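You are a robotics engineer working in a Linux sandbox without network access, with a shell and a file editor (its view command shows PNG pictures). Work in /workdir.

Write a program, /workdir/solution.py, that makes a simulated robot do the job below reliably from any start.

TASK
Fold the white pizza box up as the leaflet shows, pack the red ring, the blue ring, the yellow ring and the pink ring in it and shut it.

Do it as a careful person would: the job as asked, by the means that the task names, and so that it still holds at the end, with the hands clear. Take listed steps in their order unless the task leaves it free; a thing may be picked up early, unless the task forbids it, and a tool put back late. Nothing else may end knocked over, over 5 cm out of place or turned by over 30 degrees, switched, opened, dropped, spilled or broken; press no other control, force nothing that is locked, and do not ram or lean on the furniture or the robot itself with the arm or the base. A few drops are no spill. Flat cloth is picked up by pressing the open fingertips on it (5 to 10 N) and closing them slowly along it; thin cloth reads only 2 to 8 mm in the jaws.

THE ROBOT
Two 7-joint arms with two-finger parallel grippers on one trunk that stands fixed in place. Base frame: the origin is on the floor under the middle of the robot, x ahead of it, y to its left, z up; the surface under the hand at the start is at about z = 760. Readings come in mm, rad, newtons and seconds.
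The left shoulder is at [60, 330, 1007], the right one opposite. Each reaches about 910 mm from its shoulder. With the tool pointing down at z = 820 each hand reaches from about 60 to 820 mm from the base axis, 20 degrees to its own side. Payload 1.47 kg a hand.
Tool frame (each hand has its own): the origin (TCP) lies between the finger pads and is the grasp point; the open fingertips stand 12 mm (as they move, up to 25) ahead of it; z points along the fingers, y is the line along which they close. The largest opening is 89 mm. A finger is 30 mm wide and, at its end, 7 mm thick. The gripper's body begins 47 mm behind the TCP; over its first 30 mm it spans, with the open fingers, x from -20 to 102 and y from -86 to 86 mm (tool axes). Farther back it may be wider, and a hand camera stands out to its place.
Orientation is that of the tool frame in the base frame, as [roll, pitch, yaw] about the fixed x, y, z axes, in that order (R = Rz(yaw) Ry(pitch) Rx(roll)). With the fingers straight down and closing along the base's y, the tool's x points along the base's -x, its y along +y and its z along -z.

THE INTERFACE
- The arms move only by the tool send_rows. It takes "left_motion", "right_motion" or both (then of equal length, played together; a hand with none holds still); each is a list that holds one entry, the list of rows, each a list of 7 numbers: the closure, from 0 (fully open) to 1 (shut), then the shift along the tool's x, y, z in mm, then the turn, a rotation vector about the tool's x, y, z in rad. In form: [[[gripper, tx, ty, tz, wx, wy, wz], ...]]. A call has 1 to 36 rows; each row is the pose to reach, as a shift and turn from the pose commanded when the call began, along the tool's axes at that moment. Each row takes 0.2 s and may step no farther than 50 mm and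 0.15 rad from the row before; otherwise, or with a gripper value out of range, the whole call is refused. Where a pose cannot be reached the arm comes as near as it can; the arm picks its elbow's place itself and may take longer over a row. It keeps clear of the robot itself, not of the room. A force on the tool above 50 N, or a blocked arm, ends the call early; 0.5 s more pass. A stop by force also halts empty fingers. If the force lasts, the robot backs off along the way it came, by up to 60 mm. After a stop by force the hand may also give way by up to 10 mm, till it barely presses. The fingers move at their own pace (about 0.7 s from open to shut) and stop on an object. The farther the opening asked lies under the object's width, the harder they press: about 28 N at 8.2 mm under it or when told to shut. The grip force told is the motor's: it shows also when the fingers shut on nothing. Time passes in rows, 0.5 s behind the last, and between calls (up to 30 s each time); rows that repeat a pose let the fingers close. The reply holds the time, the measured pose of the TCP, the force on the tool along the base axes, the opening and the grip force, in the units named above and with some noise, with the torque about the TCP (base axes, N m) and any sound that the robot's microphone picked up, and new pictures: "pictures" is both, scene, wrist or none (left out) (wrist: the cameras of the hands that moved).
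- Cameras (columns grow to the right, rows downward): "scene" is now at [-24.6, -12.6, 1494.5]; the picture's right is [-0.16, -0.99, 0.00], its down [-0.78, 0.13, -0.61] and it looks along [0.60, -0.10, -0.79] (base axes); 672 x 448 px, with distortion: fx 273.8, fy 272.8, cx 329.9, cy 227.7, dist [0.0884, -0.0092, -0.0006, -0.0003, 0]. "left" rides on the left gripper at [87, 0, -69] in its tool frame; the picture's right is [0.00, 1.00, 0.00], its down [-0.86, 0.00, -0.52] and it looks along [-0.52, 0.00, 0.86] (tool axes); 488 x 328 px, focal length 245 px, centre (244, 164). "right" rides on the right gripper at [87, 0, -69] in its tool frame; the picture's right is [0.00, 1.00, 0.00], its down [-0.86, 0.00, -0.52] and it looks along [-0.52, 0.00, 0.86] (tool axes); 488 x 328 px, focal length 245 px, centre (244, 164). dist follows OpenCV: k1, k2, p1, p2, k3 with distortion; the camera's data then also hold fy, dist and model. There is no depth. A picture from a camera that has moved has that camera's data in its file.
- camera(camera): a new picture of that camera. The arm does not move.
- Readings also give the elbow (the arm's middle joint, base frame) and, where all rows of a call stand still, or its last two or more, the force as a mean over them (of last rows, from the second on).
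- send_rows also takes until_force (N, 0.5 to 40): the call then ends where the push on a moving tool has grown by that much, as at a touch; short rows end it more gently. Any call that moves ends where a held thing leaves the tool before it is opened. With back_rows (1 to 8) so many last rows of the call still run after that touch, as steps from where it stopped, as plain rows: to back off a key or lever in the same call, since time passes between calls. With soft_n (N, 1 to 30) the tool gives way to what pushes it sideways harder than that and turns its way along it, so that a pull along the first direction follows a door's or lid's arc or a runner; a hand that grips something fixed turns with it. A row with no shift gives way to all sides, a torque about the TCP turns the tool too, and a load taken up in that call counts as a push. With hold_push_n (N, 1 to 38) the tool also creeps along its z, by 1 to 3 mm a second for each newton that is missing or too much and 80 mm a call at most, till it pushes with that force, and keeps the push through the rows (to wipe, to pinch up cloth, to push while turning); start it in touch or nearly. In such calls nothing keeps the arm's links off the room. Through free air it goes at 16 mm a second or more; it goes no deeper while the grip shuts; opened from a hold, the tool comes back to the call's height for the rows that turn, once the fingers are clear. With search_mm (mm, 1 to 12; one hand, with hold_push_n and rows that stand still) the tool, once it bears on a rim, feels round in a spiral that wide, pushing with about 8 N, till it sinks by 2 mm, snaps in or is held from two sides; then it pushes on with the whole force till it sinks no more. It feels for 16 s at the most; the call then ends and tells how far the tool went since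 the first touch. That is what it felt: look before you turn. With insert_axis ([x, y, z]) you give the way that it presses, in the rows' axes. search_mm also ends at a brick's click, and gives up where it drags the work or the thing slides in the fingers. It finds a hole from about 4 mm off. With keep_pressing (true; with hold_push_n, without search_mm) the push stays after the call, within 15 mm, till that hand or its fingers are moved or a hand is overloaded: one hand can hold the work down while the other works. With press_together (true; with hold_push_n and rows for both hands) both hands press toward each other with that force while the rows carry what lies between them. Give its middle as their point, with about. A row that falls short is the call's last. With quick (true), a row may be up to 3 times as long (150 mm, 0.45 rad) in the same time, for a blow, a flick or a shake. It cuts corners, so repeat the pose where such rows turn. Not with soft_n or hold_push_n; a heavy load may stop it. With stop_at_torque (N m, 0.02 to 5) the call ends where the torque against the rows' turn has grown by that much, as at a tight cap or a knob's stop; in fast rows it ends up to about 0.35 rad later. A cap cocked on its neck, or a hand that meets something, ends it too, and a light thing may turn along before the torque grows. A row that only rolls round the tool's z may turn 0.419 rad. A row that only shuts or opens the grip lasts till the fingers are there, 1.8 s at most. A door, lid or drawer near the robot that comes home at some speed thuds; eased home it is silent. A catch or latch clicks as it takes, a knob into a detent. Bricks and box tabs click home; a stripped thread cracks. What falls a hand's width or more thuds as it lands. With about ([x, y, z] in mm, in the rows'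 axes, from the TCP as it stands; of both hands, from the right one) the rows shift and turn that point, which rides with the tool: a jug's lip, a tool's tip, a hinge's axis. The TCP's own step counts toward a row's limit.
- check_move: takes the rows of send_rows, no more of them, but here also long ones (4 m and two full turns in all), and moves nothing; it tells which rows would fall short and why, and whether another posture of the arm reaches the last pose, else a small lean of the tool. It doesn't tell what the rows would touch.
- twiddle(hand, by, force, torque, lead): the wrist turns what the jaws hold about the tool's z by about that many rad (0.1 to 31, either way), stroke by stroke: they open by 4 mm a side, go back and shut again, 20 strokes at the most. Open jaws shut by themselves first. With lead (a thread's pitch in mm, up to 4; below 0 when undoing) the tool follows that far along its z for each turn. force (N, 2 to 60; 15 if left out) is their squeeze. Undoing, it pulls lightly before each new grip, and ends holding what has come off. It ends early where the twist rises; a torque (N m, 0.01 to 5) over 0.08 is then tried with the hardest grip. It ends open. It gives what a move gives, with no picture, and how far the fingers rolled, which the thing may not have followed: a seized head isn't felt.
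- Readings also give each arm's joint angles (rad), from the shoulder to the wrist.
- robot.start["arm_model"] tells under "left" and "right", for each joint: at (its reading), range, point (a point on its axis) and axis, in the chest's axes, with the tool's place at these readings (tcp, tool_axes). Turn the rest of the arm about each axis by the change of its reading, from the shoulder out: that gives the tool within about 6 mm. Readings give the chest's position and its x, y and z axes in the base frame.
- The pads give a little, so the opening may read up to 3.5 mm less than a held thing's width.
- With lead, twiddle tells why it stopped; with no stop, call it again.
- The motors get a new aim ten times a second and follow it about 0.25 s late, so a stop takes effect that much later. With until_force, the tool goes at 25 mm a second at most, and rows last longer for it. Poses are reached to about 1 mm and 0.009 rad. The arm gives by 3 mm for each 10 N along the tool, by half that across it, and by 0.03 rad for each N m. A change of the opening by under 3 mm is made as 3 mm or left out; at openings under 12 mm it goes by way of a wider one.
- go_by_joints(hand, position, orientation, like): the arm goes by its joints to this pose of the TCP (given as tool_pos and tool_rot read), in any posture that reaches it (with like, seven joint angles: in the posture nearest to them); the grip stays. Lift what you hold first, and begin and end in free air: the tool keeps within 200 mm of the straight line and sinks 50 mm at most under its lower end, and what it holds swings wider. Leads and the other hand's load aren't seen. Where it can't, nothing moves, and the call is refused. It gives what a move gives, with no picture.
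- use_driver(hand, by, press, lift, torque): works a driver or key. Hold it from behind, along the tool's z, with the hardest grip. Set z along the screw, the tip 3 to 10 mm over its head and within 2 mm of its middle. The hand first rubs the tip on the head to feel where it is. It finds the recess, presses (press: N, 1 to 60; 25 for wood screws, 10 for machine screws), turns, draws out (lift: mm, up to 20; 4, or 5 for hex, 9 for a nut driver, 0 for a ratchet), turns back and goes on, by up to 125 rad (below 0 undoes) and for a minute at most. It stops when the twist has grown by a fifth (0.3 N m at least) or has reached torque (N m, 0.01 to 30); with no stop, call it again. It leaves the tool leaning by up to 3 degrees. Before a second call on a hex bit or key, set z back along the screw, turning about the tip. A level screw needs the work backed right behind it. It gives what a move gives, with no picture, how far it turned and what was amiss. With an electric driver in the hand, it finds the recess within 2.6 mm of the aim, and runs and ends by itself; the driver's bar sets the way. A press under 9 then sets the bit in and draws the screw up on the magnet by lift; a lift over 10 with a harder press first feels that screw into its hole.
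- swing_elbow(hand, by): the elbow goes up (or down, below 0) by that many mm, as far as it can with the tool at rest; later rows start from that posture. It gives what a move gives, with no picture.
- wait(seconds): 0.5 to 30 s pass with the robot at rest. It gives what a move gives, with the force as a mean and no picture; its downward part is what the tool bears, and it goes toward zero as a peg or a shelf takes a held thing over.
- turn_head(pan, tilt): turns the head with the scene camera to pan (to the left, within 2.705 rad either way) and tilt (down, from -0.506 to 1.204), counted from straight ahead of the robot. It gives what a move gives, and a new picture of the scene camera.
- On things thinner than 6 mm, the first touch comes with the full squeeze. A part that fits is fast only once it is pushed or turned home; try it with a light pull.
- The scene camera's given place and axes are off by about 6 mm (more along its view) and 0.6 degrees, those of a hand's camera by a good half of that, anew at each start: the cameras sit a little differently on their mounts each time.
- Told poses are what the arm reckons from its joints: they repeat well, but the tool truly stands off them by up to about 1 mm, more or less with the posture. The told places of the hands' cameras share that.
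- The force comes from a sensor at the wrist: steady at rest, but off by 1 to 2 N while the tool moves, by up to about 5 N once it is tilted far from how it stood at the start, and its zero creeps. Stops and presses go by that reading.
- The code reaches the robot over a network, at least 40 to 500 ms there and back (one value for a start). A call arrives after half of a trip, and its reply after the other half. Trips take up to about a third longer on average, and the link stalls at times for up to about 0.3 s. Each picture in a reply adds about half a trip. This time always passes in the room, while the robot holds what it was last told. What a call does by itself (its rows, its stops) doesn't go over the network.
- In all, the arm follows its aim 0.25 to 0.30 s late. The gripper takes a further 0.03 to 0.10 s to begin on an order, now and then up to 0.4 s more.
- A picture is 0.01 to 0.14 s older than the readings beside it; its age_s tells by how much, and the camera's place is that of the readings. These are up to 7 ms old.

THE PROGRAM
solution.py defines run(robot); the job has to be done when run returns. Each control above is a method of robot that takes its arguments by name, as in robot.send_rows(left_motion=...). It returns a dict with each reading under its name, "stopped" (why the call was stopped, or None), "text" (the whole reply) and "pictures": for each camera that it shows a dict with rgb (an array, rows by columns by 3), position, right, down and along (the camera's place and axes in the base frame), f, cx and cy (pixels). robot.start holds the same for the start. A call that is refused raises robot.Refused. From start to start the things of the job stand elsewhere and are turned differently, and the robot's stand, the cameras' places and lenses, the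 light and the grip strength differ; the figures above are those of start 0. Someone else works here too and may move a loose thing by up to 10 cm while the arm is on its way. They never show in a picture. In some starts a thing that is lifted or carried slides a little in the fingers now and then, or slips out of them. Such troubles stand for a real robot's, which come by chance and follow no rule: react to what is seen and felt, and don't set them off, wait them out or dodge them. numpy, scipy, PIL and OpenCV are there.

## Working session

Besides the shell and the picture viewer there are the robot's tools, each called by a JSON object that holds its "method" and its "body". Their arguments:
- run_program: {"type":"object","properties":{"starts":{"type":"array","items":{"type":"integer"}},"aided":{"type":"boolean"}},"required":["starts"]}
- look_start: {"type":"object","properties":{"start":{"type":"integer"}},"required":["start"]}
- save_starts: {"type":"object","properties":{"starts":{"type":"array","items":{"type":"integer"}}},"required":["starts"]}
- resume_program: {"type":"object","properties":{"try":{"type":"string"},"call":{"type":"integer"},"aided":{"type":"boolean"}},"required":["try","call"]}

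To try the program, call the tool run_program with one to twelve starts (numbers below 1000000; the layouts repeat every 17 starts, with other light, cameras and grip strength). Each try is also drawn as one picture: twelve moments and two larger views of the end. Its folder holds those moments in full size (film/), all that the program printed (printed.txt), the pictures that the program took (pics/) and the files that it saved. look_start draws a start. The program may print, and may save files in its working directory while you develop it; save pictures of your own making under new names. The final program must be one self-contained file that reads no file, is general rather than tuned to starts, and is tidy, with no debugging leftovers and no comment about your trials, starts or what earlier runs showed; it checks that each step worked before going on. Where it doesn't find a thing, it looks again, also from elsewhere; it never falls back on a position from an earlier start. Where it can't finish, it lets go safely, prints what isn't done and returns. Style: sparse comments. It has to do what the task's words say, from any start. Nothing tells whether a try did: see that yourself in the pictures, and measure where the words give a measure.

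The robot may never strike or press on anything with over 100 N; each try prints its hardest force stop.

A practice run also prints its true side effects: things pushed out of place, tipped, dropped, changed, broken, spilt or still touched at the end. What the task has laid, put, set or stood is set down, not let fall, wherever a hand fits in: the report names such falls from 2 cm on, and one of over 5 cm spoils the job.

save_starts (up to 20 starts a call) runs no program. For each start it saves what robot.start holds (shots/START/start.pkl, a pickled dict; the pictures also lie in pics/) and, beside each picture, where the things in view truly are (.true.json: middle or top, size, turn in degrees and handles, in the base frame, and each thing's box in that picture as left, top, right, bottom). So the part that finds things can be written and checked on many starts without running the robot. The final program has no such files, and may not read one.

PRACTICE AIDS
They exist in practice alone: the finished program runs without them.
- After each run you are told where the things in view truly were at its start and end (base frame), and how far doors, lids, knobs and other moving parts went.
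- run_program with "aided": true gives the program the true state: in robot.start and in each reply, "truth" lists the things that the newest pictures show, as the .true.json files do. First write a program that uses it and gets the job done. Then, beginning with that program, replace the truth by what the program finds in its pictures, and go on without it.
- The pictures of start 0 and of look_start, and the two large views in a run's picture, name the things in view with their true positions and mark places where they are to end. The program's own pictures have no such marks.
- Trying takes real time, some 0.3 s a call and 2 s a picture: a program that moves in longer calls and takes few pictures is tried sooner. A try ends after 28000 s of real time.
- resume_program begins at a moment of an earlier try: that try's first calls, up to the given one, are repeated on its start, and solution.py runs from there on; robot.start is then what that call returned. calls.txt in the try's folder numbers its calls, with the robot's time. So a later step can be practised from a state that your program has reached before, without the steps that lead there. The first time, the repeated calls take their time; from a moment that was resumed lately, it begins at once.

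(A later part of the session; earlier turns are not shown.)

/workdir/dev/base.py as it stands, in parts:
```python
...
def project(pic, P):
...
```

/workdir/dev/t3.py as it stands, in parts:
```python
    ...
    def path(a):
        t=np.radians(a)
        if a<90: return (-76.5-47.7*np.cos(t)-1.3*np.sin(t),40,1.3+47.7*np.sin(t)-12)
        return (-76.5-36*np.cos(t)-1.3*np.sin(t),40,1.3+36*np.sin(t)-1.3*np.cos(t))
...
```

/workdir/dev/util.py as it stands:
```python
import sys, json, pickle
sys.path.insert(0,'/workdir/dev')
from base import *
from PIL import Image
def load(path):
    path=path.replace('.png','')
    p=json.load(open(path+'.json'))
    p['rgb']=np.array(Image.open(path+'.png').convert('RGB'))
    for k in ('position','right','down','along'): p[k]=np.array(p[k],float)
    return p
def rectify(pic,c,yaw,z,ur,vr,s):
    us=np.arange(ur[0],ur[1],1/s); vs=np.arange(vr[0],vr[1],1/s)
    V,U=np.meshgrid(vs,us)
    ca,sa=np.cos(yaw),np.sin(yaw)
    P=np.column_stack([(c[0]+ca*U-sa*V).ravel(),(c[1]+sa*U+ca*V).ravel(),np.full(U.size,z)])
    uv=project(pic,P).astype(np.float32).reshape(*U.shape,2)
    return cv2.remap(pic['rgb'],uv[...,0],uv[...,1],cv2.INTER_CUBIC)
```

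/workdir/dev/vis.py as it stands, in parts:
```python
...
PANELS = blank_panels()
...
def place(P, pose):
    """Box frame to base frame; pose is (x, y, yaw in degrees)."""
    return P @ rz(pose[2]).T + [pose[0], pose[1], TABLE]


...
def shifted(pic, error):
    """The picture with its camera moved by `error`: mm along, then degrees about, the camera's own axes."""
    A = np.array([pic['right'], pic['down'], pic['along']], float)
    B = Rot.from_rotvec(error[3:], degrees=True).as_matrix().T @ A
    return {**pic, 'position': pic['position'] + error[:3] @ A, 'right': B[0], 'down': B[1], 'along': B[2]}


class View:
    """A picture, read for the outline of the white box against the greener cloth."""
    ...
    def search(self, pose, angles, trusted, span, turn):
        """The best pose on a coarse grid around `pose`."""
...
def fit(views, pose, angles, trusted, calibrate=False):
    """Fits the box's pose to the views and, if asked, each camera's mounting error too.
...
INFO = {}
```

```bash
cd /workdir; cat >> dev/util.py <<'E'
def snaps(folder):
    out=[]; f=open(folder+'/snaps.pkl','rb')
    while True:
        try: s=pickle.load(f)
        except EOFError: return out
        s['pic']={**s['pic'],'name':s['cam']}
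        for k in ('position','right','down','along'): s['pic'][k]=np.array(s['pic'][k],float)
        s['T']={t['name'].replace('white pizza box','').strip() or 'box':t for t in s['truth'] or []}
        out.append(s)
def true_pose(T):
    if 'box' not in T: return None
    ax=[np.degrees(np.arctan(T[k]['axis'][1]/T[k]['axis'][0])) for k in ('front wall','back wall','lid','wall top','inner wall','lid flap') if k in T]
    return np.array([*T['box']['centre'][:2],ax[0] if ax else (T['box']['yaw']+45)%90-45])
def mosaic(ims,cols=3,path='/workdir/dev/v.png'):
    W=Image.new('RGB',(488*cols,328*((len(ims)+cols-1)//cols)))
    for i,x in enumerate(ims): W.paste(Image.fromarray(x).resize((488,328)),(488*(i%cols),328*(i//cols)))
    W.save(path)
E
cat > dev/v3.py <<'E'
import sys,glob,time
sys.path.insert(0,'/workdir/dev')
from util import *
exec(open('/workdir/dev/vis.py').read())
np.set_printoptions(precision=1,suppress=True,linewidth=200)
ALL=list(PANELS); res={}; ims=[]; E=[]
for d in sorted(glob.glob('/workdir/runs/027*')):
    S=snaps(d)
    if len(S)<4: continue
    get=lambda tag,cam: next((s for s in S if s['tag']==tag and s['cam']==cam),None)
    vs=[View(get(*k)['pic']) for k in (('start','left'),('over','left'),('over','right'))]
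    tr=true_pose(get('start','scene')['T'])
    p=vs[1].search(np.array([550,55,0.]),{},ALL,100,9)
    q,e,ok=fit(vs,p,{},ALL,True)
    line=f"{d[-2:]} {q-tr} {ok} {e['left']} {e['right']} {np.array(INFO['hits'])}/{np.array(INFO['seen'])}"
    E.append(np.r_[q-tr,e['left'],e['right']])
    for v,(P,n,at,_) in zip(vs,INFO['matches']):
        pic=shifted(v.pic,e[v.pic['name']])
        miss=np.sum((at-project(pic,place(P,q)))*n,1)
        scale=np.linalg.norm(place(P,q)-pic['position'],axis=1)/245
        for a,m in zip(P,miss*scale): res.setdefault((round(abs(a[0])/12)*12,round(a[1]/12)*12),[]).append((m,a[2]>1))
    t2=true_pose(get('held','scene')['T'])
    for k in (('held','left'),('held','right')):
        v=View(shifted(get(*k)['pic'],e[k[1]]))
        q2,_,ok=fit([v],t2+[3,-3,1],{},ALL)
        line+=f" | {q2-t2} {ok} {INFO['hits'][0]}/{INFO['seen'][0]}"
        if d[-2:] in ('11',):
            im=v.pic['rgb'].copy()
            for a in INFO['matches'][0][2]: cv2.circle(im,tuple(int(round(x)) for x in a),1,(255,0,0),-1)
            ims.append(im)
    if d[-2:] in ('11',): ims+=[v.pic['rgb'] for v in vs]+[get('pulled','left')['pic']['rgb']]
    print(line)
print('mean',np.mean(E,0),'\nstd',np.std(E,0))
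if len(sys.argv)>1:
  for k in sorted(res,key=lambda k:(k[1],k[0])):
    r=np.array(res[k]); 
    if len(r)>12: print(k,*[f"{np.median(r[r[:,1]==t,0]):.1f}" if (r[:,1]==t).sum()>5 else '-' for t in (0,1)],end='; ')
mosaic(ims)
E
python3 dev/v3.py 1
```

```text
10 [-0.4 -0.3  0.5] True [-1.4  4.6  2.2 -0.2  0.2 -0.7] [ 1.2  0.1 -1.3 -0.1 -0.1 -0.7] [187 167  91]/[205 194 100] | [-0.8 -0.4  0.4] True 100/112 | [6.7 2.1 1.9] False 38/41
11 [1.1 1.  0.5] True [-0.5  1.7  7.8 -0.1  0.2 -0.2] [ 1.7 -0.7 -2.6  0.1 -0.  -1. ] [164 161  89]/[179 194  99] | [-0.9 -0.5  0.4] True 99/106 | [9.  2.5 1.8] False 36/39
12 [0.7 2.1 0.8] True [-4.7  2.6  8.5  0.3  0.2 -0.3] [ 1.3 -1.7  7.7  0.  -0.1 -0.5] [183 164  86]/[199 196  96] | [ 0.7 -1.1  0.3] True 90/96 | [6.7 5.8 1.7] False 37/40
14 [0.9 1.7 1. ] True [ 0.6  0.2  8.   0.2  0.2 -0.9] [ 0.3 -1.8 -4.3  0.1 -0.  -0.7] [202 165  90]/[217 195 100] | [ 1.7 -0.3  0.8] True 94/102 | [9.9 7.4 2.9] False 40/43
15 [ 0.7 -0.5  0.9] True [ 4.  -2.9  5.   0.   0.3 -1. ] [-1.4 -2.8  4.1  0.1 -0.2 -0.9] [147 166  90]/[170 196 100] | [ 1.2 -1.6  0.6] True 93/107 | [12.  -0.7  2.1] False 38/41
t4 [ 0.3 -0.6  0.1] True [-1.2 -0.2  1.7 -0.1  0.2 -0.6] [-0.  -1.2  4.   0.1  0.1 -0.7] [208 169  90]/[217 196 100] | [ 0.4 -2.5  0.4] True 96/109 | [7.8 0.  2. ] False 38/41
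t5 [ 2.1 -0.5  1. ] True [-0.9 -0.9 -2.5  0.2  0.  -0.7] [ 2.6 -2.7  3.1  0.1 -0.1 -0.8] [194 165  86]/[218 196  98] | [ 1.5 -1.4  1. ] True 100/112 | [10.8  1.2  2.3] False 36/39
t6 [-0.1 -0.1  0.7] True [ 1.2  2.   2.6 -0.4  0.  -0.4] [ 5.3 -0.4 10.8  0.  -0.1 -0.8] [183 166  80]/[199 195  93] | [-0.6 -1.6  0.7] True 106/116 | [8.  0.1 1.9] False 35/37
t7 [0.8 0.5 0.1] True [-1.2 -0.3 13.2  0.   0.6 -0.3] [-1.1 -2.1 -3.8  0.2 -0.3 -0.3] [145 165  91]/[168 199 102] | [ 0.5 -1.2  0.2] True 94/101 | [5.1 5.1 1.1] False 41/44
t8 [-0.2  1.4  0.1] True [-2.  -0.   4.2  0.2  0.5 -0.2] [-0.4 -1.4 -3.2  0.1 -0.  -0.2] [167 166  90]/[181 196 100] | [-1.6 -1.   0.6] True 96/103 | [3.8 9.5 2.2] False 39/43
t9 [2.  1.8 0.2] True [-2.9  4.   7.4  0.8  0.3 -0.4] [-0.9 -1.1  0.1  0.1 -0.1 -0. ] [177 134  87]/[195 196 100] | [ 0.  -2.1  0.5] True 87/101 | [7.2 5.  1.6] False 33/41
mean [ 0.7  0.6  0.6 -0.8  1.   5.3  0.1  0.2 -0.5  0.8 -1.4  1.3  0.1 -0.1 -0.6] 
std [0.8 1.  0.4 2.1 2.1 4.1 0.3 0.2 0.3 1.9 0.8 4.8 0.1 0.1 0.3]
(0, -180) -0.3 -0.3; (12, -180) -0.3 -0.3; (24, -180) -0.5 -0.7; (36, -180) -0.8 -0.8; (48, -180) -0.9 -0.9; (60, -180) -0.4 -0.8; (72, -180) -0.4 -0.1; (72, -168) -0.3 0.2; (72, -156) -0.2 0.3; (72, -144) -0.1 0.3; (72, -132) -0.3 0.4; (84, -132) 2.9 3.1; (96, -132) 2.8 3.2; (108, -132) 2.6 2.7; (120, -120) 2.0 1.8; (120, -108) 0.7 0.7; (120, -96) -0.1 0.2; (120, -84) -0.0 0.1; (120, -72) 0.1 -0.2; (120, -60) -0.2 -0.2; (120, -48) -0.1 -0.2; (120, -36) -0.1 -0.1; (120, -24) -0.2 -0.2; (120, -12) -0.1 -0.1; (120, 0) -0.3 -0.1; (120, 12) -0.1 -0.1; (120, 24) -0.2 -0.1; (120, 36) -0.3 -0.1; (120, 48) -0.4 -0.2; (120, 60) -0.3 -0.3; (120, 72) -0.2 -0.4; (120, 84) 0.1 0.0; (120, 96) 0.2 0.0; (120, 108) -0.3 -0.4; (120, 120) -0.7 -0.9; (72, 132) - 2.2; (84, 132) 0.0 -2.7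; (96, 132) - -2.9; (108, 132) -1.1 -2.8; (96, 144) -0.7 -1.3; (108, 156) -2.3 -2.1; (108, 168) -0.9 -0.6; (108, 180) 0.6 0.5; (108, 192) 0.8 0.4; (108, 204) 0.7 0.4; (108, 216) 0.6 0.2; (108, 228) 0.6 0.3; (108, 240) 0.4 0.1; (72, 252) - 2.9; (84, 252) - 2.2; (96, 252) - 1.3; (108, 252) - 0.5; (72, 264) 2.6 -0.4; (60, 276) 2.4 1.4; (60, 288) 1.7 0.9; (0, 300) - -0.1; (12, 300) - -0.1; (24, 300) - -0.1; (36, 300) - -0.0; (48, 300) - -0.1; (60, 300) 1.2 0.3; 
```

View /workdir/dev/v.png

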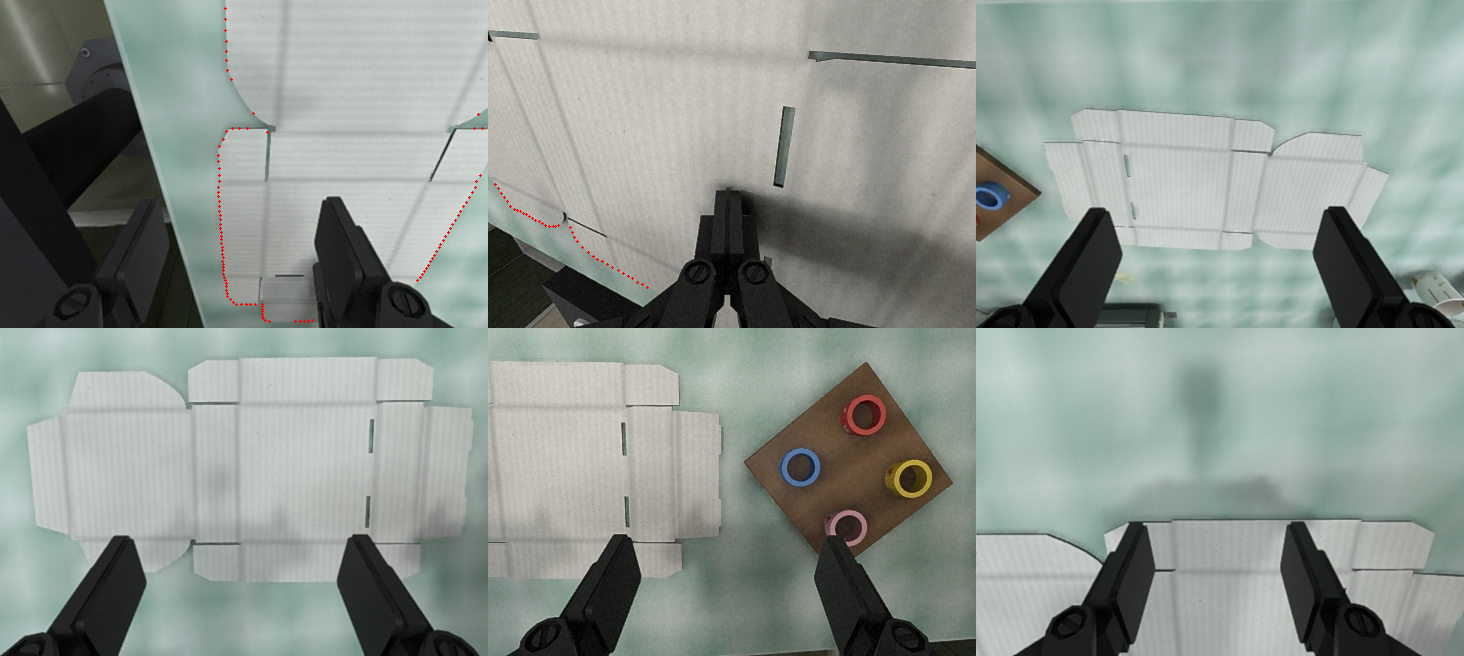

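```bash
cd /workdir && ls dev && cat dev/mk.sh && cat dev/base.py dev/bot.py
```

```text
base.py
bot.py
dbg.py
fake.py
fitc.py
job.py
kin.py
last.sh
m0.png
m1.png
m1.py
m2.png
m2.py
m3.py
m4.py
m5.py
m6.py
m7.py
m8.py
mk.sh
sheet.py
t1.py
t2.py
t3.py
util.py
v.png
v1.py
v2.png
v2.py
v3.py
vis.py
#!/bin/sh
cd /workdir; cat dev/base.py dev/bot.py dev/kin.py dev/dbg.py dev/job.py dev/$1.py > solution.py; python3 -c "import ast;ast.parse(open('solution.py').read())"
import re
import numpy as np
import cv2
from scipy import ndimage
from scipy.optimize import least_squares
from scipy.spatial.transform import Rotation as Rot

def unit(v):
    v = np.asarray(v, float)
    return v / np.linalg.norm(v)

def frame(z, x):
    z = unit(z); x = np.asarray(x, float); x = unit(x - z * (x @ z))
    return np.column_stack([x, np.cross(z, x), z])

def project(pic, P):
    q = (np.asarray(P, float) - pic['position']) @ np.array([pic['right'], pic['down'], pic['along']]).T
    x, y = (q[..., i] / np.maximum(q[..., 2], 1) for i in (0, 1))
    if pic.get('dist') is not None:
        k1, k2, p1, p2, k3 = pic['dist']
        r2 = np.minimum(x * x + y * y, 4)
        s = 1 + r2 * (k1 + r2 * (k2 + r2 * k3))
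        x, y = x * s + 2 * p1 * x * y + p2 * (r2 + 2 * x * x), y * s + p1 * (r2 + 2 * y * y) + 2 * p2 * x * y
    return np.stack([pic['cx'] + pic['f'] * x, pic['cy'] + pic.get('fy', pic['f']) * y], -1)

def rays(pic, uv):
    uv = np.atleast_2d(np.asarray(uv, float))
    K = np.array([[pic['f'], 0, pic['cx']], [0, pic.get('fy', pic['f']), pic['cy']], [0, 0, 1]])
    n = cv2.undistortPoints(uv[:, None], K, np.array(pic.get('dist', np.zeros(5)), float))[:, 0]
    return np.column_stack([n, np.ones(len(n))]) @ np.array([pic['right'], pic['down'], pic['along']])

def on_plane(pic, uv, z):
    d = rays(pic, uv); o = np.array(pic['position'])
    return o + d * ((z - o[2]) / d[:, 2])[:, None]

DOWN = frame([0, 0, -1], [-1, 0, 0])
HANDS = ('left', 'right')

class Bot:
    def __init__(self, robot):
        self.robot = robot
        self.last = robot.start
        self.p, self.R, self.g = {}, {}, {}
        for h in HANDS:
            self.sync(h)
            self.g[h] = float(np.clip(1 - self.last[h + '_opening'] / 88.7, 0, 1))

    def pos(self, h):
        return np.array(self.last[h + '_tool_pos'], float)

    def rot(self, h):
        return Rot.from_euler('xyz', self.last[h + '_tool_rot']).as_matrix()

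    def force(self, h):
        return np.array(self.last[h + '_contact_force'], float)

    def sync(self, h):
        self.p[h], self.R[h] = self.pos(h), self.rot(h)

    def astray(self, h):
        return np.linalg.norm(self.pos(h) - self.p[h]) > 2.5 + np.linalg.norm(self.force(h))

    def rows(self, h, poses):
        p0, R0 = self.p[h], self.R[h]
        return [[float(g), *map(float, R0.T @ (p - p0)), *map(float, Rot.from_matrix(R0.T @ R).as_rotvec())] for p, R, g in poses]

    def play(self, tracks, check=True, carrying=False, **opts):
        n = max(len(t) for t in tracks.values())
        tracks = {h: t + [t[-1]] * (n - len(t)) for h, t in tracks.items()}
        pictures = opts.pop('pictures', None)
        i = 0
        while i < n:
            m = min(36, n - i)
            for h, t in tracks.items():
                turn = [np.linalg.norm(Rot.from_matrix(self.R[h].T @ R).as_rotvec()) for _, R, _ in t[i:i + m]]
                m = min(m, next((k for k, a in enumerate(turn) if a > 2.8), m))
            args = {h + '_motion': [self.rows(h, t[i:i + m])] for h, t in tracks.items()}
            if pictures and i + m == n:
                args['pictures'] = pictures
            self.last = self.robot.send_rows(**args, **opts)
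            for h, t in tracks.items():
                self.p[h], self.R[h], self.g[h] = t[i + m - 1]
            if [x for x in notes(self.last) if 'as much as was asked' not in x]: log('   note', notes(self.last))
            if self.last['stopped']:
                for h in tracks:
                    self.sync(h)
                row = re.search(r'stopped in row (\d+).*left the tool', self.last['text'])
                if row and not carrying:
                    i += max(1, int(row[1]) - 1)
                    rest = {h: self.track(h, t[min(i, n - 1):], 49, 0.149) for h, t in tracks.items()}
                    return self.play(rest, check, pictures=pictures, **opts)
                break
            for h in tracks:
                if check and self.astray(h) and not opts.get('hold_push_n'):
                    self.last = {**self.last, **self.robot.wait(seconds=0.5), 'pictures': self.last.get('pictures')}
                    if self.astray(h):
                        log('ASTRAY', h, self.pos(h) - self.p[h], self.force(h))
                        self.sync(h)
            i += m
        return self.last

    def track(self, h, points, mm=40, rad=0.14):
        p0, R0, g0 = self.p[h], self.R[h], self.g[h]
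        out = []
        for p, R, g in points:
            p = p0 if p is None else np.asarray(p, float)
            R = R0 if R is None else R
            g = g0 if g is None else g
            w = Rot.from_matrix(R0.T @ R).as_rotvec()
            n = max(1, int(np.ceil(max(np.linalg.norm(p - p0) / mm, np.linalg.norm(w) / rad))))
            out += [(p0 + (p - p0) * k / n, R0 @ Rot.from_rotvec(w * k / n).as_matrix(), g) for k in range(1, n + 1)]
            p0, R0, g0 = p, R, g
        return out

    def go(self, h, p=None, R=None, g=None, mm=40, rad=0.14, **opts):
        return self.play({h: self.track(h, [(p, R, g)], mm, rad)}, **opts)

    def look(self, cam):
        return self.robot.camera(camera=cam)['pictures'][cam]

CAM_AT = np.array([87., 0, -69])
CAM_AXES = np.array([[0, 1, 0], [-0.856, 0, -0.517], [-0.517, 0, 0.856]])

def camera_pose(at, along, down):
    along = unit(along); down = unit(np.asarray(down, float) - along * (np.asarray(down, float) @ along))
    A = np.array([np.cross(down, along), down, along])
    R = A.T @ CAM_AXES
    R = Rot.from_matrix(R).as_matrix()
    return np.asarray(at, float) - R @ CAM_AT, R
```

```bash
cd /workdir && cat dev/kin.py dev/dbg.py dev/job.py
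```

```text
J_POINT = np.array([[0, 0, 0], [0, 0, 0], [0, 0, 293], [52.5, 0, 293], [-25, 0, 635.5], [-25, 0, 635.5], [-101, 0, 732.5]], float)
J_TCP = np.array([-101, 0, 882.3])
J_TOOL = np.diag([-1., -1, 1])
J_LO = np.array([-3.054, -2.024, -3.054, -0.052, -3.054, -1.658, -3.054])
J_HI = np.array([3.054, 2.059, 3.054, 3.159, 3.054, 3.106, 3.054])
SIDE = {'left': 1., 'right': -1.}

def fk(h, q):
    s = SIDE[h]
    R, t = np.eye(3), np.array([60, 330 * s, 1007.])
    pts, axes = [], []
    for i in range(7):
        c, n = np.cos(q[i]), np.sin(q[i])
        if i % 2:
            Ri, a = np.array([[c, 0, n], [0, 1, 0], [-n, 0, c]]), R[:, 1]
        else:
            Ri, a = np.array([[c, s * n, 0], [-s * n, c, 0], [0, 0, 1]]), -s * R[:, 2]
        pts.append(R @ J_POINT[i] + t); axes.append(a)
        t = t + R @ (J_POINT[i] - Ri @ J_POINT[i]); R = R @ Ri
    return R @ J_TCP + t, R @ J_TOOL, np.array(pts), np.array(axes)

def ik(h, p, R, q0, iters=60):
    q = np.array(q0, float)
    for _ in range(iters):
        pc, Rc, pts, axes = fk(h, q)
        e = np.r_[(p - pc) / 300, Rot.from_matrix(R @ Rc.T).as_rotvec()]
        if np.abs(e).max() < 1e-4:
            return q
        J = np.vstack([np.cross(axes, pc - pts).T / 300, axes.T])
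        dq = J.T @ np.linalg.solve(J @ J.T + 1e-3 * np.eye(6), e)
        q = np.clip(q + dq * min(1, 0.5 / np.abs(dq).max()), J_LO, J_HI)
    return None

def posture_cost(h, q):
    _, _, pts, axes = fk(h, q)
    margin = np.minimum(q - J_LO, J_HI - q)
    bulge = pts[3] + SIDE[h] * axes[3] * 70
    out = max(SIDE[h] * bulge[1], SIDE[h] * pts[3][1])
    c = np.sum(np.maximum(0, 0.6 - margin) ** 2) * 10 + 0.3 * q[2] ** 2 + 0.1 * q[4] ** 2
    c += (max(0, out - 350) / 30) ** 2 * (h == 'right') + (max(0, 1100 - pts[3][2]) / 50) ** 2
    return c

def posture(h, p, R):
    best = []
    rel = p - [60, 330 * SIDE[h], 0]
    az = -SIDE[h] * np.arctan2(rel[1], rel[0])
    for sw in (-0.8, -0.4, 0, 0.4, 0.8):
        for q7 in (-2., 0, 2.):
            q = ik(h, p, R, [az - sw, 0.4, sw, 1.5, 0, 1.2, q7], 30)
            if q is not None:
                best.append((posture_cost(h, q), q))
    return min(best, key=lambda b: b[0])[1] if best else None

LOG=open('log.txt','w')
np.set_printoptions(suppress=True,linewidth=200)
def log(*a):
    print(*[np.round(x,1) if isinstance(x,(np.ndarray,float)) else x for x in a],file=LOG,flush=True)
def rx(a): return Rot.from_rotvec([np.radians(a),0,0]).as_matrix()
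def ry(a): return Rot.from_rotvec([0,np.radians(a),0]).as_matrix()
def rz(a): return Rot.from_rotvec([0,0,np.radians(a)]).as_matrix()
def notes(r):
    return [l for l in r['text'].split('\n') if not any(l.startswith(k) for k in ('t:','left_','right_','chest','head','left joints','right joints','stops so'))]
def truth(r):
    T={t['name'].replace('white pizza box','').strip() or 'box':t for t in r.get('truth',[])}
    return T
SEEN={}
def angles(r):
    T=truth(r); s=''
    for n,t in sorted(T.items()):
        if 'now' in t and abs(t['now']-SEEN.get(n,0))>1.5: s+=f"{n}={t['now']:.0f} "; SEEN[n]=t['now']
    if 'box' in T:
        k=f"| {T['box']['centre']} {T['box']['yaw']} tilt {T['box']['tilt']}"
        if k!=SEEN.get('box'): s+=k; SEEN['box']=k
    return s
def jump(b,h,p,R):
    q=posture(h,np.asarray(p,float),R)
    b.last=b.robot.go_by_joints(hand=h,position=[float(x) for x in p],orientation=[float(x) for x in Rot.from_matrix(R).as_euler('xyz')],like=[float(x) for x in q])
    b.p[h],b.R[h]=np.asarray(p,float),R
    if notes(b.last): log('jump',h,notes(b.last))
def tool(phi,lean=0,to=0):
    """camera azimuth phi; hand leaning by lean degrees toward azimuth to"""
    R=rz(phi-180)@DOWN
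    ax=np.array([-np.sin(np.radians(to)),np.cos(np.radians(to)),0])
    return Rot.from_rotvec(ax*np.radians(lean)).as_matrix()@R

def record(b):
    import json
    f=open('rec.jsonl','w'); play=b.play
    def p2(tracks,**o):
        r=play(tracks,**o)
        if not r['stopped'] and not o.get('hold_push_n'):
            for h in tracks:
                f.write(json.dumps(dict(h=h,q=list(r[h+'_joint angles']),F=list(r[h+'_contact_force']),M=list(r[h+'_moment']),p=list(r[h+'_tool_pos']),rot=list(r[h+'_tool_rot']),cp=list(map(float,b.p[h])),cR=b.R[h].tolist()))+'\n'); f.flush()
        return r
    b.play=p2

SNAPS=[]
def snap(j,cam,tag,r=None):
    import pickle
    r=r or j.robot.camera(camera=cam)
    SNAPS.append(dict(tag=tag,cam=cam,pic=r['pictures'][cam],truth=r.get('truth'),state={k:v for k,v in j.b.last.items() if k.startswith(('left_','right_'))},c=j.c.copy(),Y=j.Y.copy()))
    pickle.dump(SNAPS[-1],open('snaps.pkl','ab'))
    return r

def rz(a):
    return Rot.from_euler('z', a, degrees=True).as_matrix()

def tool(phi, lean=0, to=0):
    """Fingers down, the camera toward azimuth phi, the hand leaning toward azimuth `to` (degrees)."""
    axis = np.array([-np.sin(np.radians(to)), np.cos(np.radians(to)), 0])
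    return Rot.from_rotvec(axis * np.radians(lean)).as_matrix() @ rz(phi - 180) @ DOWN

def reach(g):
    return np.interp(g, [0, .1, .2, .3, .4, .5, .6, .7, .9, 1], [12.8, 16, 18.8, 21, 22.5, 23.9, 24.7, 25.5, 25.5, 24.8])

def pad(R, g, toward):
    """Tool-frame place of the tip edge of the pad on the finger that lies toward `toward`."""
    return np.array([0, np.sign(R[:, 1] @ toward) * 44.35 * (1 - g), reach(g)])

def azimuth(v):
    return np.degrees(np.arctan2(v[1], v[0]))

def sc(a):
    return np.sin(np.radians(a)), np.cos(np.radians(a))

def steps(a, b, step):
    return np.linspace(a, b, int(np.ceil(abs(b - a) / step)) + 1)[1:]

TIP = np.array([0, 0, 24.8])
UP = np.array([0, 0, 1.])
SHOULDER = {'left': np.array([60, 330, 1007.]), 'right': np.array([60, -330, 1007.])}

class Job:
    def __init__(self, robot):
        self.robot, self.b = robot, Bot(robot)
        self.c, self.Y, self.axis = np.zeros(3), np.eye(3), {}

    def pose(self, at, R, g, off=None):
        """The hand's pose that brings its point `off` to `at`; `at` and R are in the box frame."""
        off = np.array([0, 0, reach(g)]) if off is None else off
        return self.c + self.Y @ (np.asarray(at, float) - R @ off), self.Y @ R, g

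    def where(self, h, off=TIP):
        return self.Y.T @ (self.b.pos(h) + self.b.rot(h) @ off - self.c)

    def force(self, h):
        return self.Y.T @ self.b.force(h)

    def move(self, h, poses, mm=40, rad=0.14, **opts):
        return self.b.play({h: self.b.track(h, poses, mm, rad)}, **opts)

    def jump(self, h, pose):
        jump(self.b, h, pose[0], pose[1])

    def rise(self, h, w):
        self.move(h, [(self.b.p[h] + UP * max(0, w - self.where(h)[2]), None, None)])

    def hold(self, h, at, R, push=30, w=0, slant=0.5):
        b = self.b
        self.move(h, [self.pose([*at, 75], R, 1), self.pose([*at, w + 12], R, 1)])
        self.move(h, [self.pose([*at, w - 5], R, 1)], mm=3, until_force=3)
        self.axis[h] = unit(slant * unit((SHOULDER[h] - b.p[h]) * [1, 1, 0]) - UP)
        b.play({h: [(b.p[h], b.R[h], 1)] * 8}, hold_push_n=push, keep_pressing=True,
               insert_axis=[float(x) for x in b.R[h].T @ self.axis[h]])
        log('hold', self.where(h), self.force(h))

    def let_go(self, h, w=90):
        b = self.b
        b.play({h: b.track(h, [(b.p[h] - self.axis[h] * 48, None, None)], 10) + [(b.p[h] - self.axis[h] * 48, b.R[h], 1)]}, check=False)
        b.sync(h)
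        self.rise(h, w)

    def lift_flap(self, h, hinge, out, length, phi, push, first=27, bow=0, g=0.2):
        """Presses a pad against the flat flap's edge and carries the edge up by friction.

        The first stroke only creases the flap, so that the next finds its edge well up on the pad."""
        out = np.array([*out, 0.])
        R = tool(phi, 3.5 if g < 0.3 else 5.5, azimuth(out))
        off = pad(R, g, out)
        at = lambda r, w: self.pose(np.array([*hinge, w]) + out * r, R, g, off)
        self.move(h, [at(length + 6, 65), at(length + 6, 5)])
        self.move(h, [at(length + 6, -6)], mm=1.5, until_force=2)
        table = self.where(h, off)[2]
        depth, sink, creased = push / 1.6, 1.5, False
        def arc(a):
            s, c = sc(a)
            d = (depth + 2 * min(a / 24, 1)) * np.interp(a, [50, 80], [1, 0])
            r = length - bow * min(a / 24, 1)
            below = np.interp(a, [50, 85], [0.15 * length, 12]) if creased else 0
            if a > 90:
                return at((r - 12) * c + 1.3 * s, 1.3 + (r - 12) * s - 1.3 * c)
            return at((r - d) * c + 1.3 * s, table - sink * d / (depth + 2) + max(0, (r - 0.3 * d) * s - below))
        for _ in range(5):
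            self.move(h, [at(length + 4, table - 0.5), arc(0)], mm=3)
            log('in', table, self.where(h, off), self.force(h))
            if not creased:
                depth += np.clip((push - self.force(h) @ out) / 1.6, -3, 4)
                sink += np.clip((3.5 - self.force(h)[2]) / 2, -1, 2.5)
            self.move(h, [arc(0)] * 2 + [arc(a) for a in steps(0, first, 3.5)])
            log('up', depth, sink, self.where(h, off), self.force(h))
            held = self.force(h) @ out > 2
            if held and creased:
                return at, arc
            creased = creased or held
            top = length * sc(first)[0]
            self.move(h, [at(length * sc(first)[1] - 2, 0.8 * top), at(length, 0.5 * top), at(length + 6, 0.4 * top), at(length + 6, table + 1)], mm=6)
            self.see('pass')
        raise RuntimeError('flap')

    def fold_flap(self, h, hinge, out, length, phi, angle, push=9, g=0.2, dwell=8):
        at, arc = self.lift_flap(h, hinge, out, length, phi, push, g=g)
        self.move(h, [arc(a) for a in [*steps(27, 60, 5), *steps(60, angle, 8)]])
        log('over', self.force(h)); self.see('over')
        if dwell:
            self.robot.wait(seconds=dwell)
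        self.move(h, [arc(a) for a in steps(angle, 70 if dwell else 40, 12)] + [at(length * 0.4 + 8 if dwell else length + 4, 65)])
        self.see('released')

    def fold_ear(self, h, su, sv, angle):
        phi = 90 * sv
        def behind(e, w):
            s, c = sc(e)
            along, normal = np.array([-su * s, sv * c, 0]), np.array([su * c, sv * s, 0])
            R = tool(phi, 12 * max(0, -c) + 3 * max(0, s), azimuth(normal))
            corner = np.array([-15.3, -np.sign(R[:, 1] @ [su, 0, 0]) * 5.5 * np.clip(c / 0.3, -1, 1), 24.8])
            return self.pose(np.array([su * 76.5, sv * 73.3, w]) + 44 * along + 1.3 * normal, R, 1, corner)
        self.move(h, [behind(-40, 70), behind(-40, 30)])
        self.move(h, [behind(e, np.interp(e, [60, angle], [30, 11])) for e in steps(-40, angle, 11)])
        self.robot.wait(seconds=4)
        self.move(h, [behind(e, 11) for e in steps(angle, 70, 15)] + [behind(70, 75)])
        self.see('released')

    def see(self, tag):
        r = self.robot.camera(camera='scene'); log(tag, angles(r)); self.take(r)

    def take(self, r):
        T = truth(r)
        if 'box' in T:
            self.c = np.array([*T['box']['centre'][:2], 760.])
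            ax = next((T[k]['axis'] for k in ('front wall', 'back wall') if k in T), None)
            if ax is not None:
                self.Y = rz(np.degrees(np.arctan(ax[1] / ax[0])))

    def pull_near(self, h, by):
        """Draws the blank toward the robot by its far edge, with both fingers."""
        R, g = tool(0, 12, 180), 0.3
        off = np.array([-15.3, 0, reach(g)])
        at = lambda u, w: self.pose([u, 36, w], R, g, off)
        self.move(h, [at(135, 60), at(135, 7)])
        self.move(h, [at(135, -6)], mm=1.5, until_force=2)
        table = self.where(h, off)[2]
        self.move(h, [at(128, table), at(124 - by, table)], mm=6)
        log('pull', table, self.force(h))
        self.move(h, [at(130 - by, table + 3), at(130 - by, 70)])
        self.see('pulled')

    def roll_front(self, h):
        at, arc = self.lift_flap(h, (0, -76.5), (0, -1), 101, 0, 7, first=33, bow=2)
        self.see('lifted')
        self.move(h, [arc(a) for a in steps(33, 90, 5)])
        log('front up', self.force(h)); self.see('up')
        self.move(h, [at(101 * sc(a)[1] + 1.3, 1.3 + 101 * sc(a)[0] - 15) for a in steps(90, 35, 10)] + [at(95, 120)])
        self.see('released')

    def roll_over(self, h):
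        def pinch(v, w, lean, gap):
            R, g = tool(0, lean, -90), 1 - gap / 88.7
            return self.pose([0, v, w], R, g, pad(R, g, [0, 1, 0]))
        def st(tag):
            log(tag, self.where(h), self.force(h), self.b.last[h + '_opening'], self.b.last[h + '_grasp_force']); self.see('  ')
        self.move(h, [pinch(-180, 110, 10, 50), pinch(-180, 48, 15, 50)])
        self.move(h, [pinch(-76.5 - 80 * sc(a)[1] - 7, 1.3 + 80 * sc(a)[0], np.interp(a, [35, 70], [15, 35]), 50) for a in steps(35, 90, 8)])
        def over(a):
            s, c = sc(a)
            hinge = [np.interp(a, [0, 45, 90, 135, 180], k) for k in ([-76.5, -73.6, -71.5, -70.5, -69.5], [56.8, 56.2, 55, 53.5, 52])]
            v, w = hinge + np.interp(a, [90, 180], [26, 32]) * np.array([s, c]) + 1.3 * np.array([-c, s]) - [np.interp(a, [20, 70], [6, 0]), 0]
            lean = np.interp(a, [90, 135, 160, 180], [35, 20, 8, 0])
            gap = min(52, (v + 77.8) / sc(lean)[1]) if a > 60 else 50
            return pinch(v, w, lean, gap)
        for a0, a1 in ((0, 60), (60, 100), (100, 135), (135, 160), (160, 180)):
            self.move(h, [over(a) for a in steps(a0, a1, 6)])
            st(f'roll {a1}')
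        self.move(h, [pinch(-69.3, 20, 0, 7)] * 3); st('shut')
        for w in (14, 8, 2):
            self.move(h, [pinch(-69.3, w, 0, 7)], mm=2); st('drag')

    def raise_lid(self, h):
        def grip(a, g, back=0):
            turn = Rot.from_euler('x', a, degrees=True)
            R = Rot.from_euler('x', a + 8 * min(1, a / 15), degrees=True).as_matrix() @ tool(90, 35, 90)
            return self.pose(turn.apply([-71.5, 135, 15]) + [0, 76.5, 1.3], R, g, np.array([0, 0, 25. + back]))
        self.move(h, [self.pose([-71.5, 250, 90], tool(90, 35, 90), 0.6), grip(0, 0.6, 35), grip(0, 0.6)])
        self.move(h, [grip(0, 1)] * 4)
        log('wing', self.b.last[h + '_opening'], self.force(h))
        self.move(h, [grip(a, 1) for a in steps(0, 52, 5)])
        log('raised', self.force(h)); self.see('raised')
        self.robot.wait(seconds=2)
        self.move(h, [grip(a, 1) for a in steps(52, 27, 6)])
        self.move(h, [grip(27, 0.6)] * 3 + [grip(27, 0.6, 50)])
        self.see('let go')
        self.move(h, [self.pose([-40, 300, 150], tool(45, 30, 90), 1), self.pose([0, 290, 50], tool(0, 45, 90), 1), self.behind_lid(12)])
        self.move(h, [self.behind_lid(a) for a in steps(12, 90, 5)])
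        log('lid up', self.force(h)); self.see('up')
        self.robot.wait(seconds=3)
        self.move(h, [self.behind_lid(a) for a in steps(90, 36, 8)])
        self.see('released')

    def behind_lid(self, a):
        """The shut fingers on the outer face of the lid, which stands at a (180 is shut)."""
        R = tool(0, np.interp(a, [90, 170], [45, 30]), 90)
        edge = np.array([0, np.interp(a, [120, 150], [-5.5, 5.5]) * np.sign(R[1, 1]), 24.8])
        s, c = sc(a)
        hinge, r = ([76.5, 1.3], 170) if a <= 90 else ([76.5, 49], np.interp(a, [90, 130], [122, 95]) if a < 130 else -61 / c)
        v, w = hinge + r * np.array([c, s]) + 1.3 * np.array([s, -c])
        return self.pose([0, v, w], R, 1, edge)

    def close_lid(self):
        def st(tag):
            log(tag, self.where('right'), self.force('left'), self.force('right'))
            for cam in ('left', 'right'):
                r = self.robot.camera(camera=cam); log('   ', angles(r), {n: t['centre'] for n, t in truth(r).items() if n in ('lid flap', 'wall top')})
        self.move('left', [self.behind_lid(a) for a in steps(36, 90, 6)])
        self.move('left', [self.behind_lid(a) for a in steps(90, 130, 4)]); st('130')
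        self.let_go('right', 70)
        R = tool(-90)
        face = lambda v, w: self.pose([0, v, w], R, 1, TIP - [15.3, 0, 0])
        self.move('right', [face(-115, 90)])
        self.move('left', [self.behind_lid(a) for a in steps(130, 153, 3)]); st('153')
        self.move('right', [face(-96, 88), face(-88, 78), face(-80, 68), face(-72, 60), face(-62, 55)], mm=3); st('pushed')
        self.move('left', [self.behind_lid(a) for a in steps(153, 167, 1.5)]); st('167')
        self.b.play({'left': [self.behind_lid(a) for a in np.linspace(168, 174, 6)], 'right': [face(v, 55) for v in np.linspace(-63, -69, 6)]}); st('174')
        self.move('right', [face(-85, 57)], mm=4)
        self.move('left', [self.behind_lid(a) for a in steps(174, 184, 2)]); st('184')

    def pack(self, h, colour, at, phi):
        T = truth(self.robot.camera(camera='scene'))
        p = np.array(T[colour + ' ring']['centre'], float)
        R, g = tool(0), 0.3
        self.move(h, [(p + UP * 110, R, g)])
        p = np.array(truth(self.robot.camera(camera=h))[colour + ' ring']['centre'], float)
        grasp = np.array([p[0], p[1], 772 + 3 + 24.])
        self.move(h, [(grasp + UP * 30, R, g), (grasp, R, g)], mm=25)
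        self.move(h, [(None, None, 1 - 31 / 88.7)] * 3)
        log('grip', self.b.last[h + '_opening'], self.b.last[h + '_grasp_force'], self.force(h))
        over = lambda w: self.pose([*at, w], tool(phi), self.b.g[h])
        self.move(h, [(grasp + UP * 62, None, None), over(77), over(14)], mm=30)
        self.move(h, [over(0)], mm=2, until_force=2)
        log('set', self.where(h), self.force(h))
        self.move(h, [(None, None, 1 - 50 / 88.7)] * 2 + [(self.b.p[h] + UP * 80, None, None)])
```

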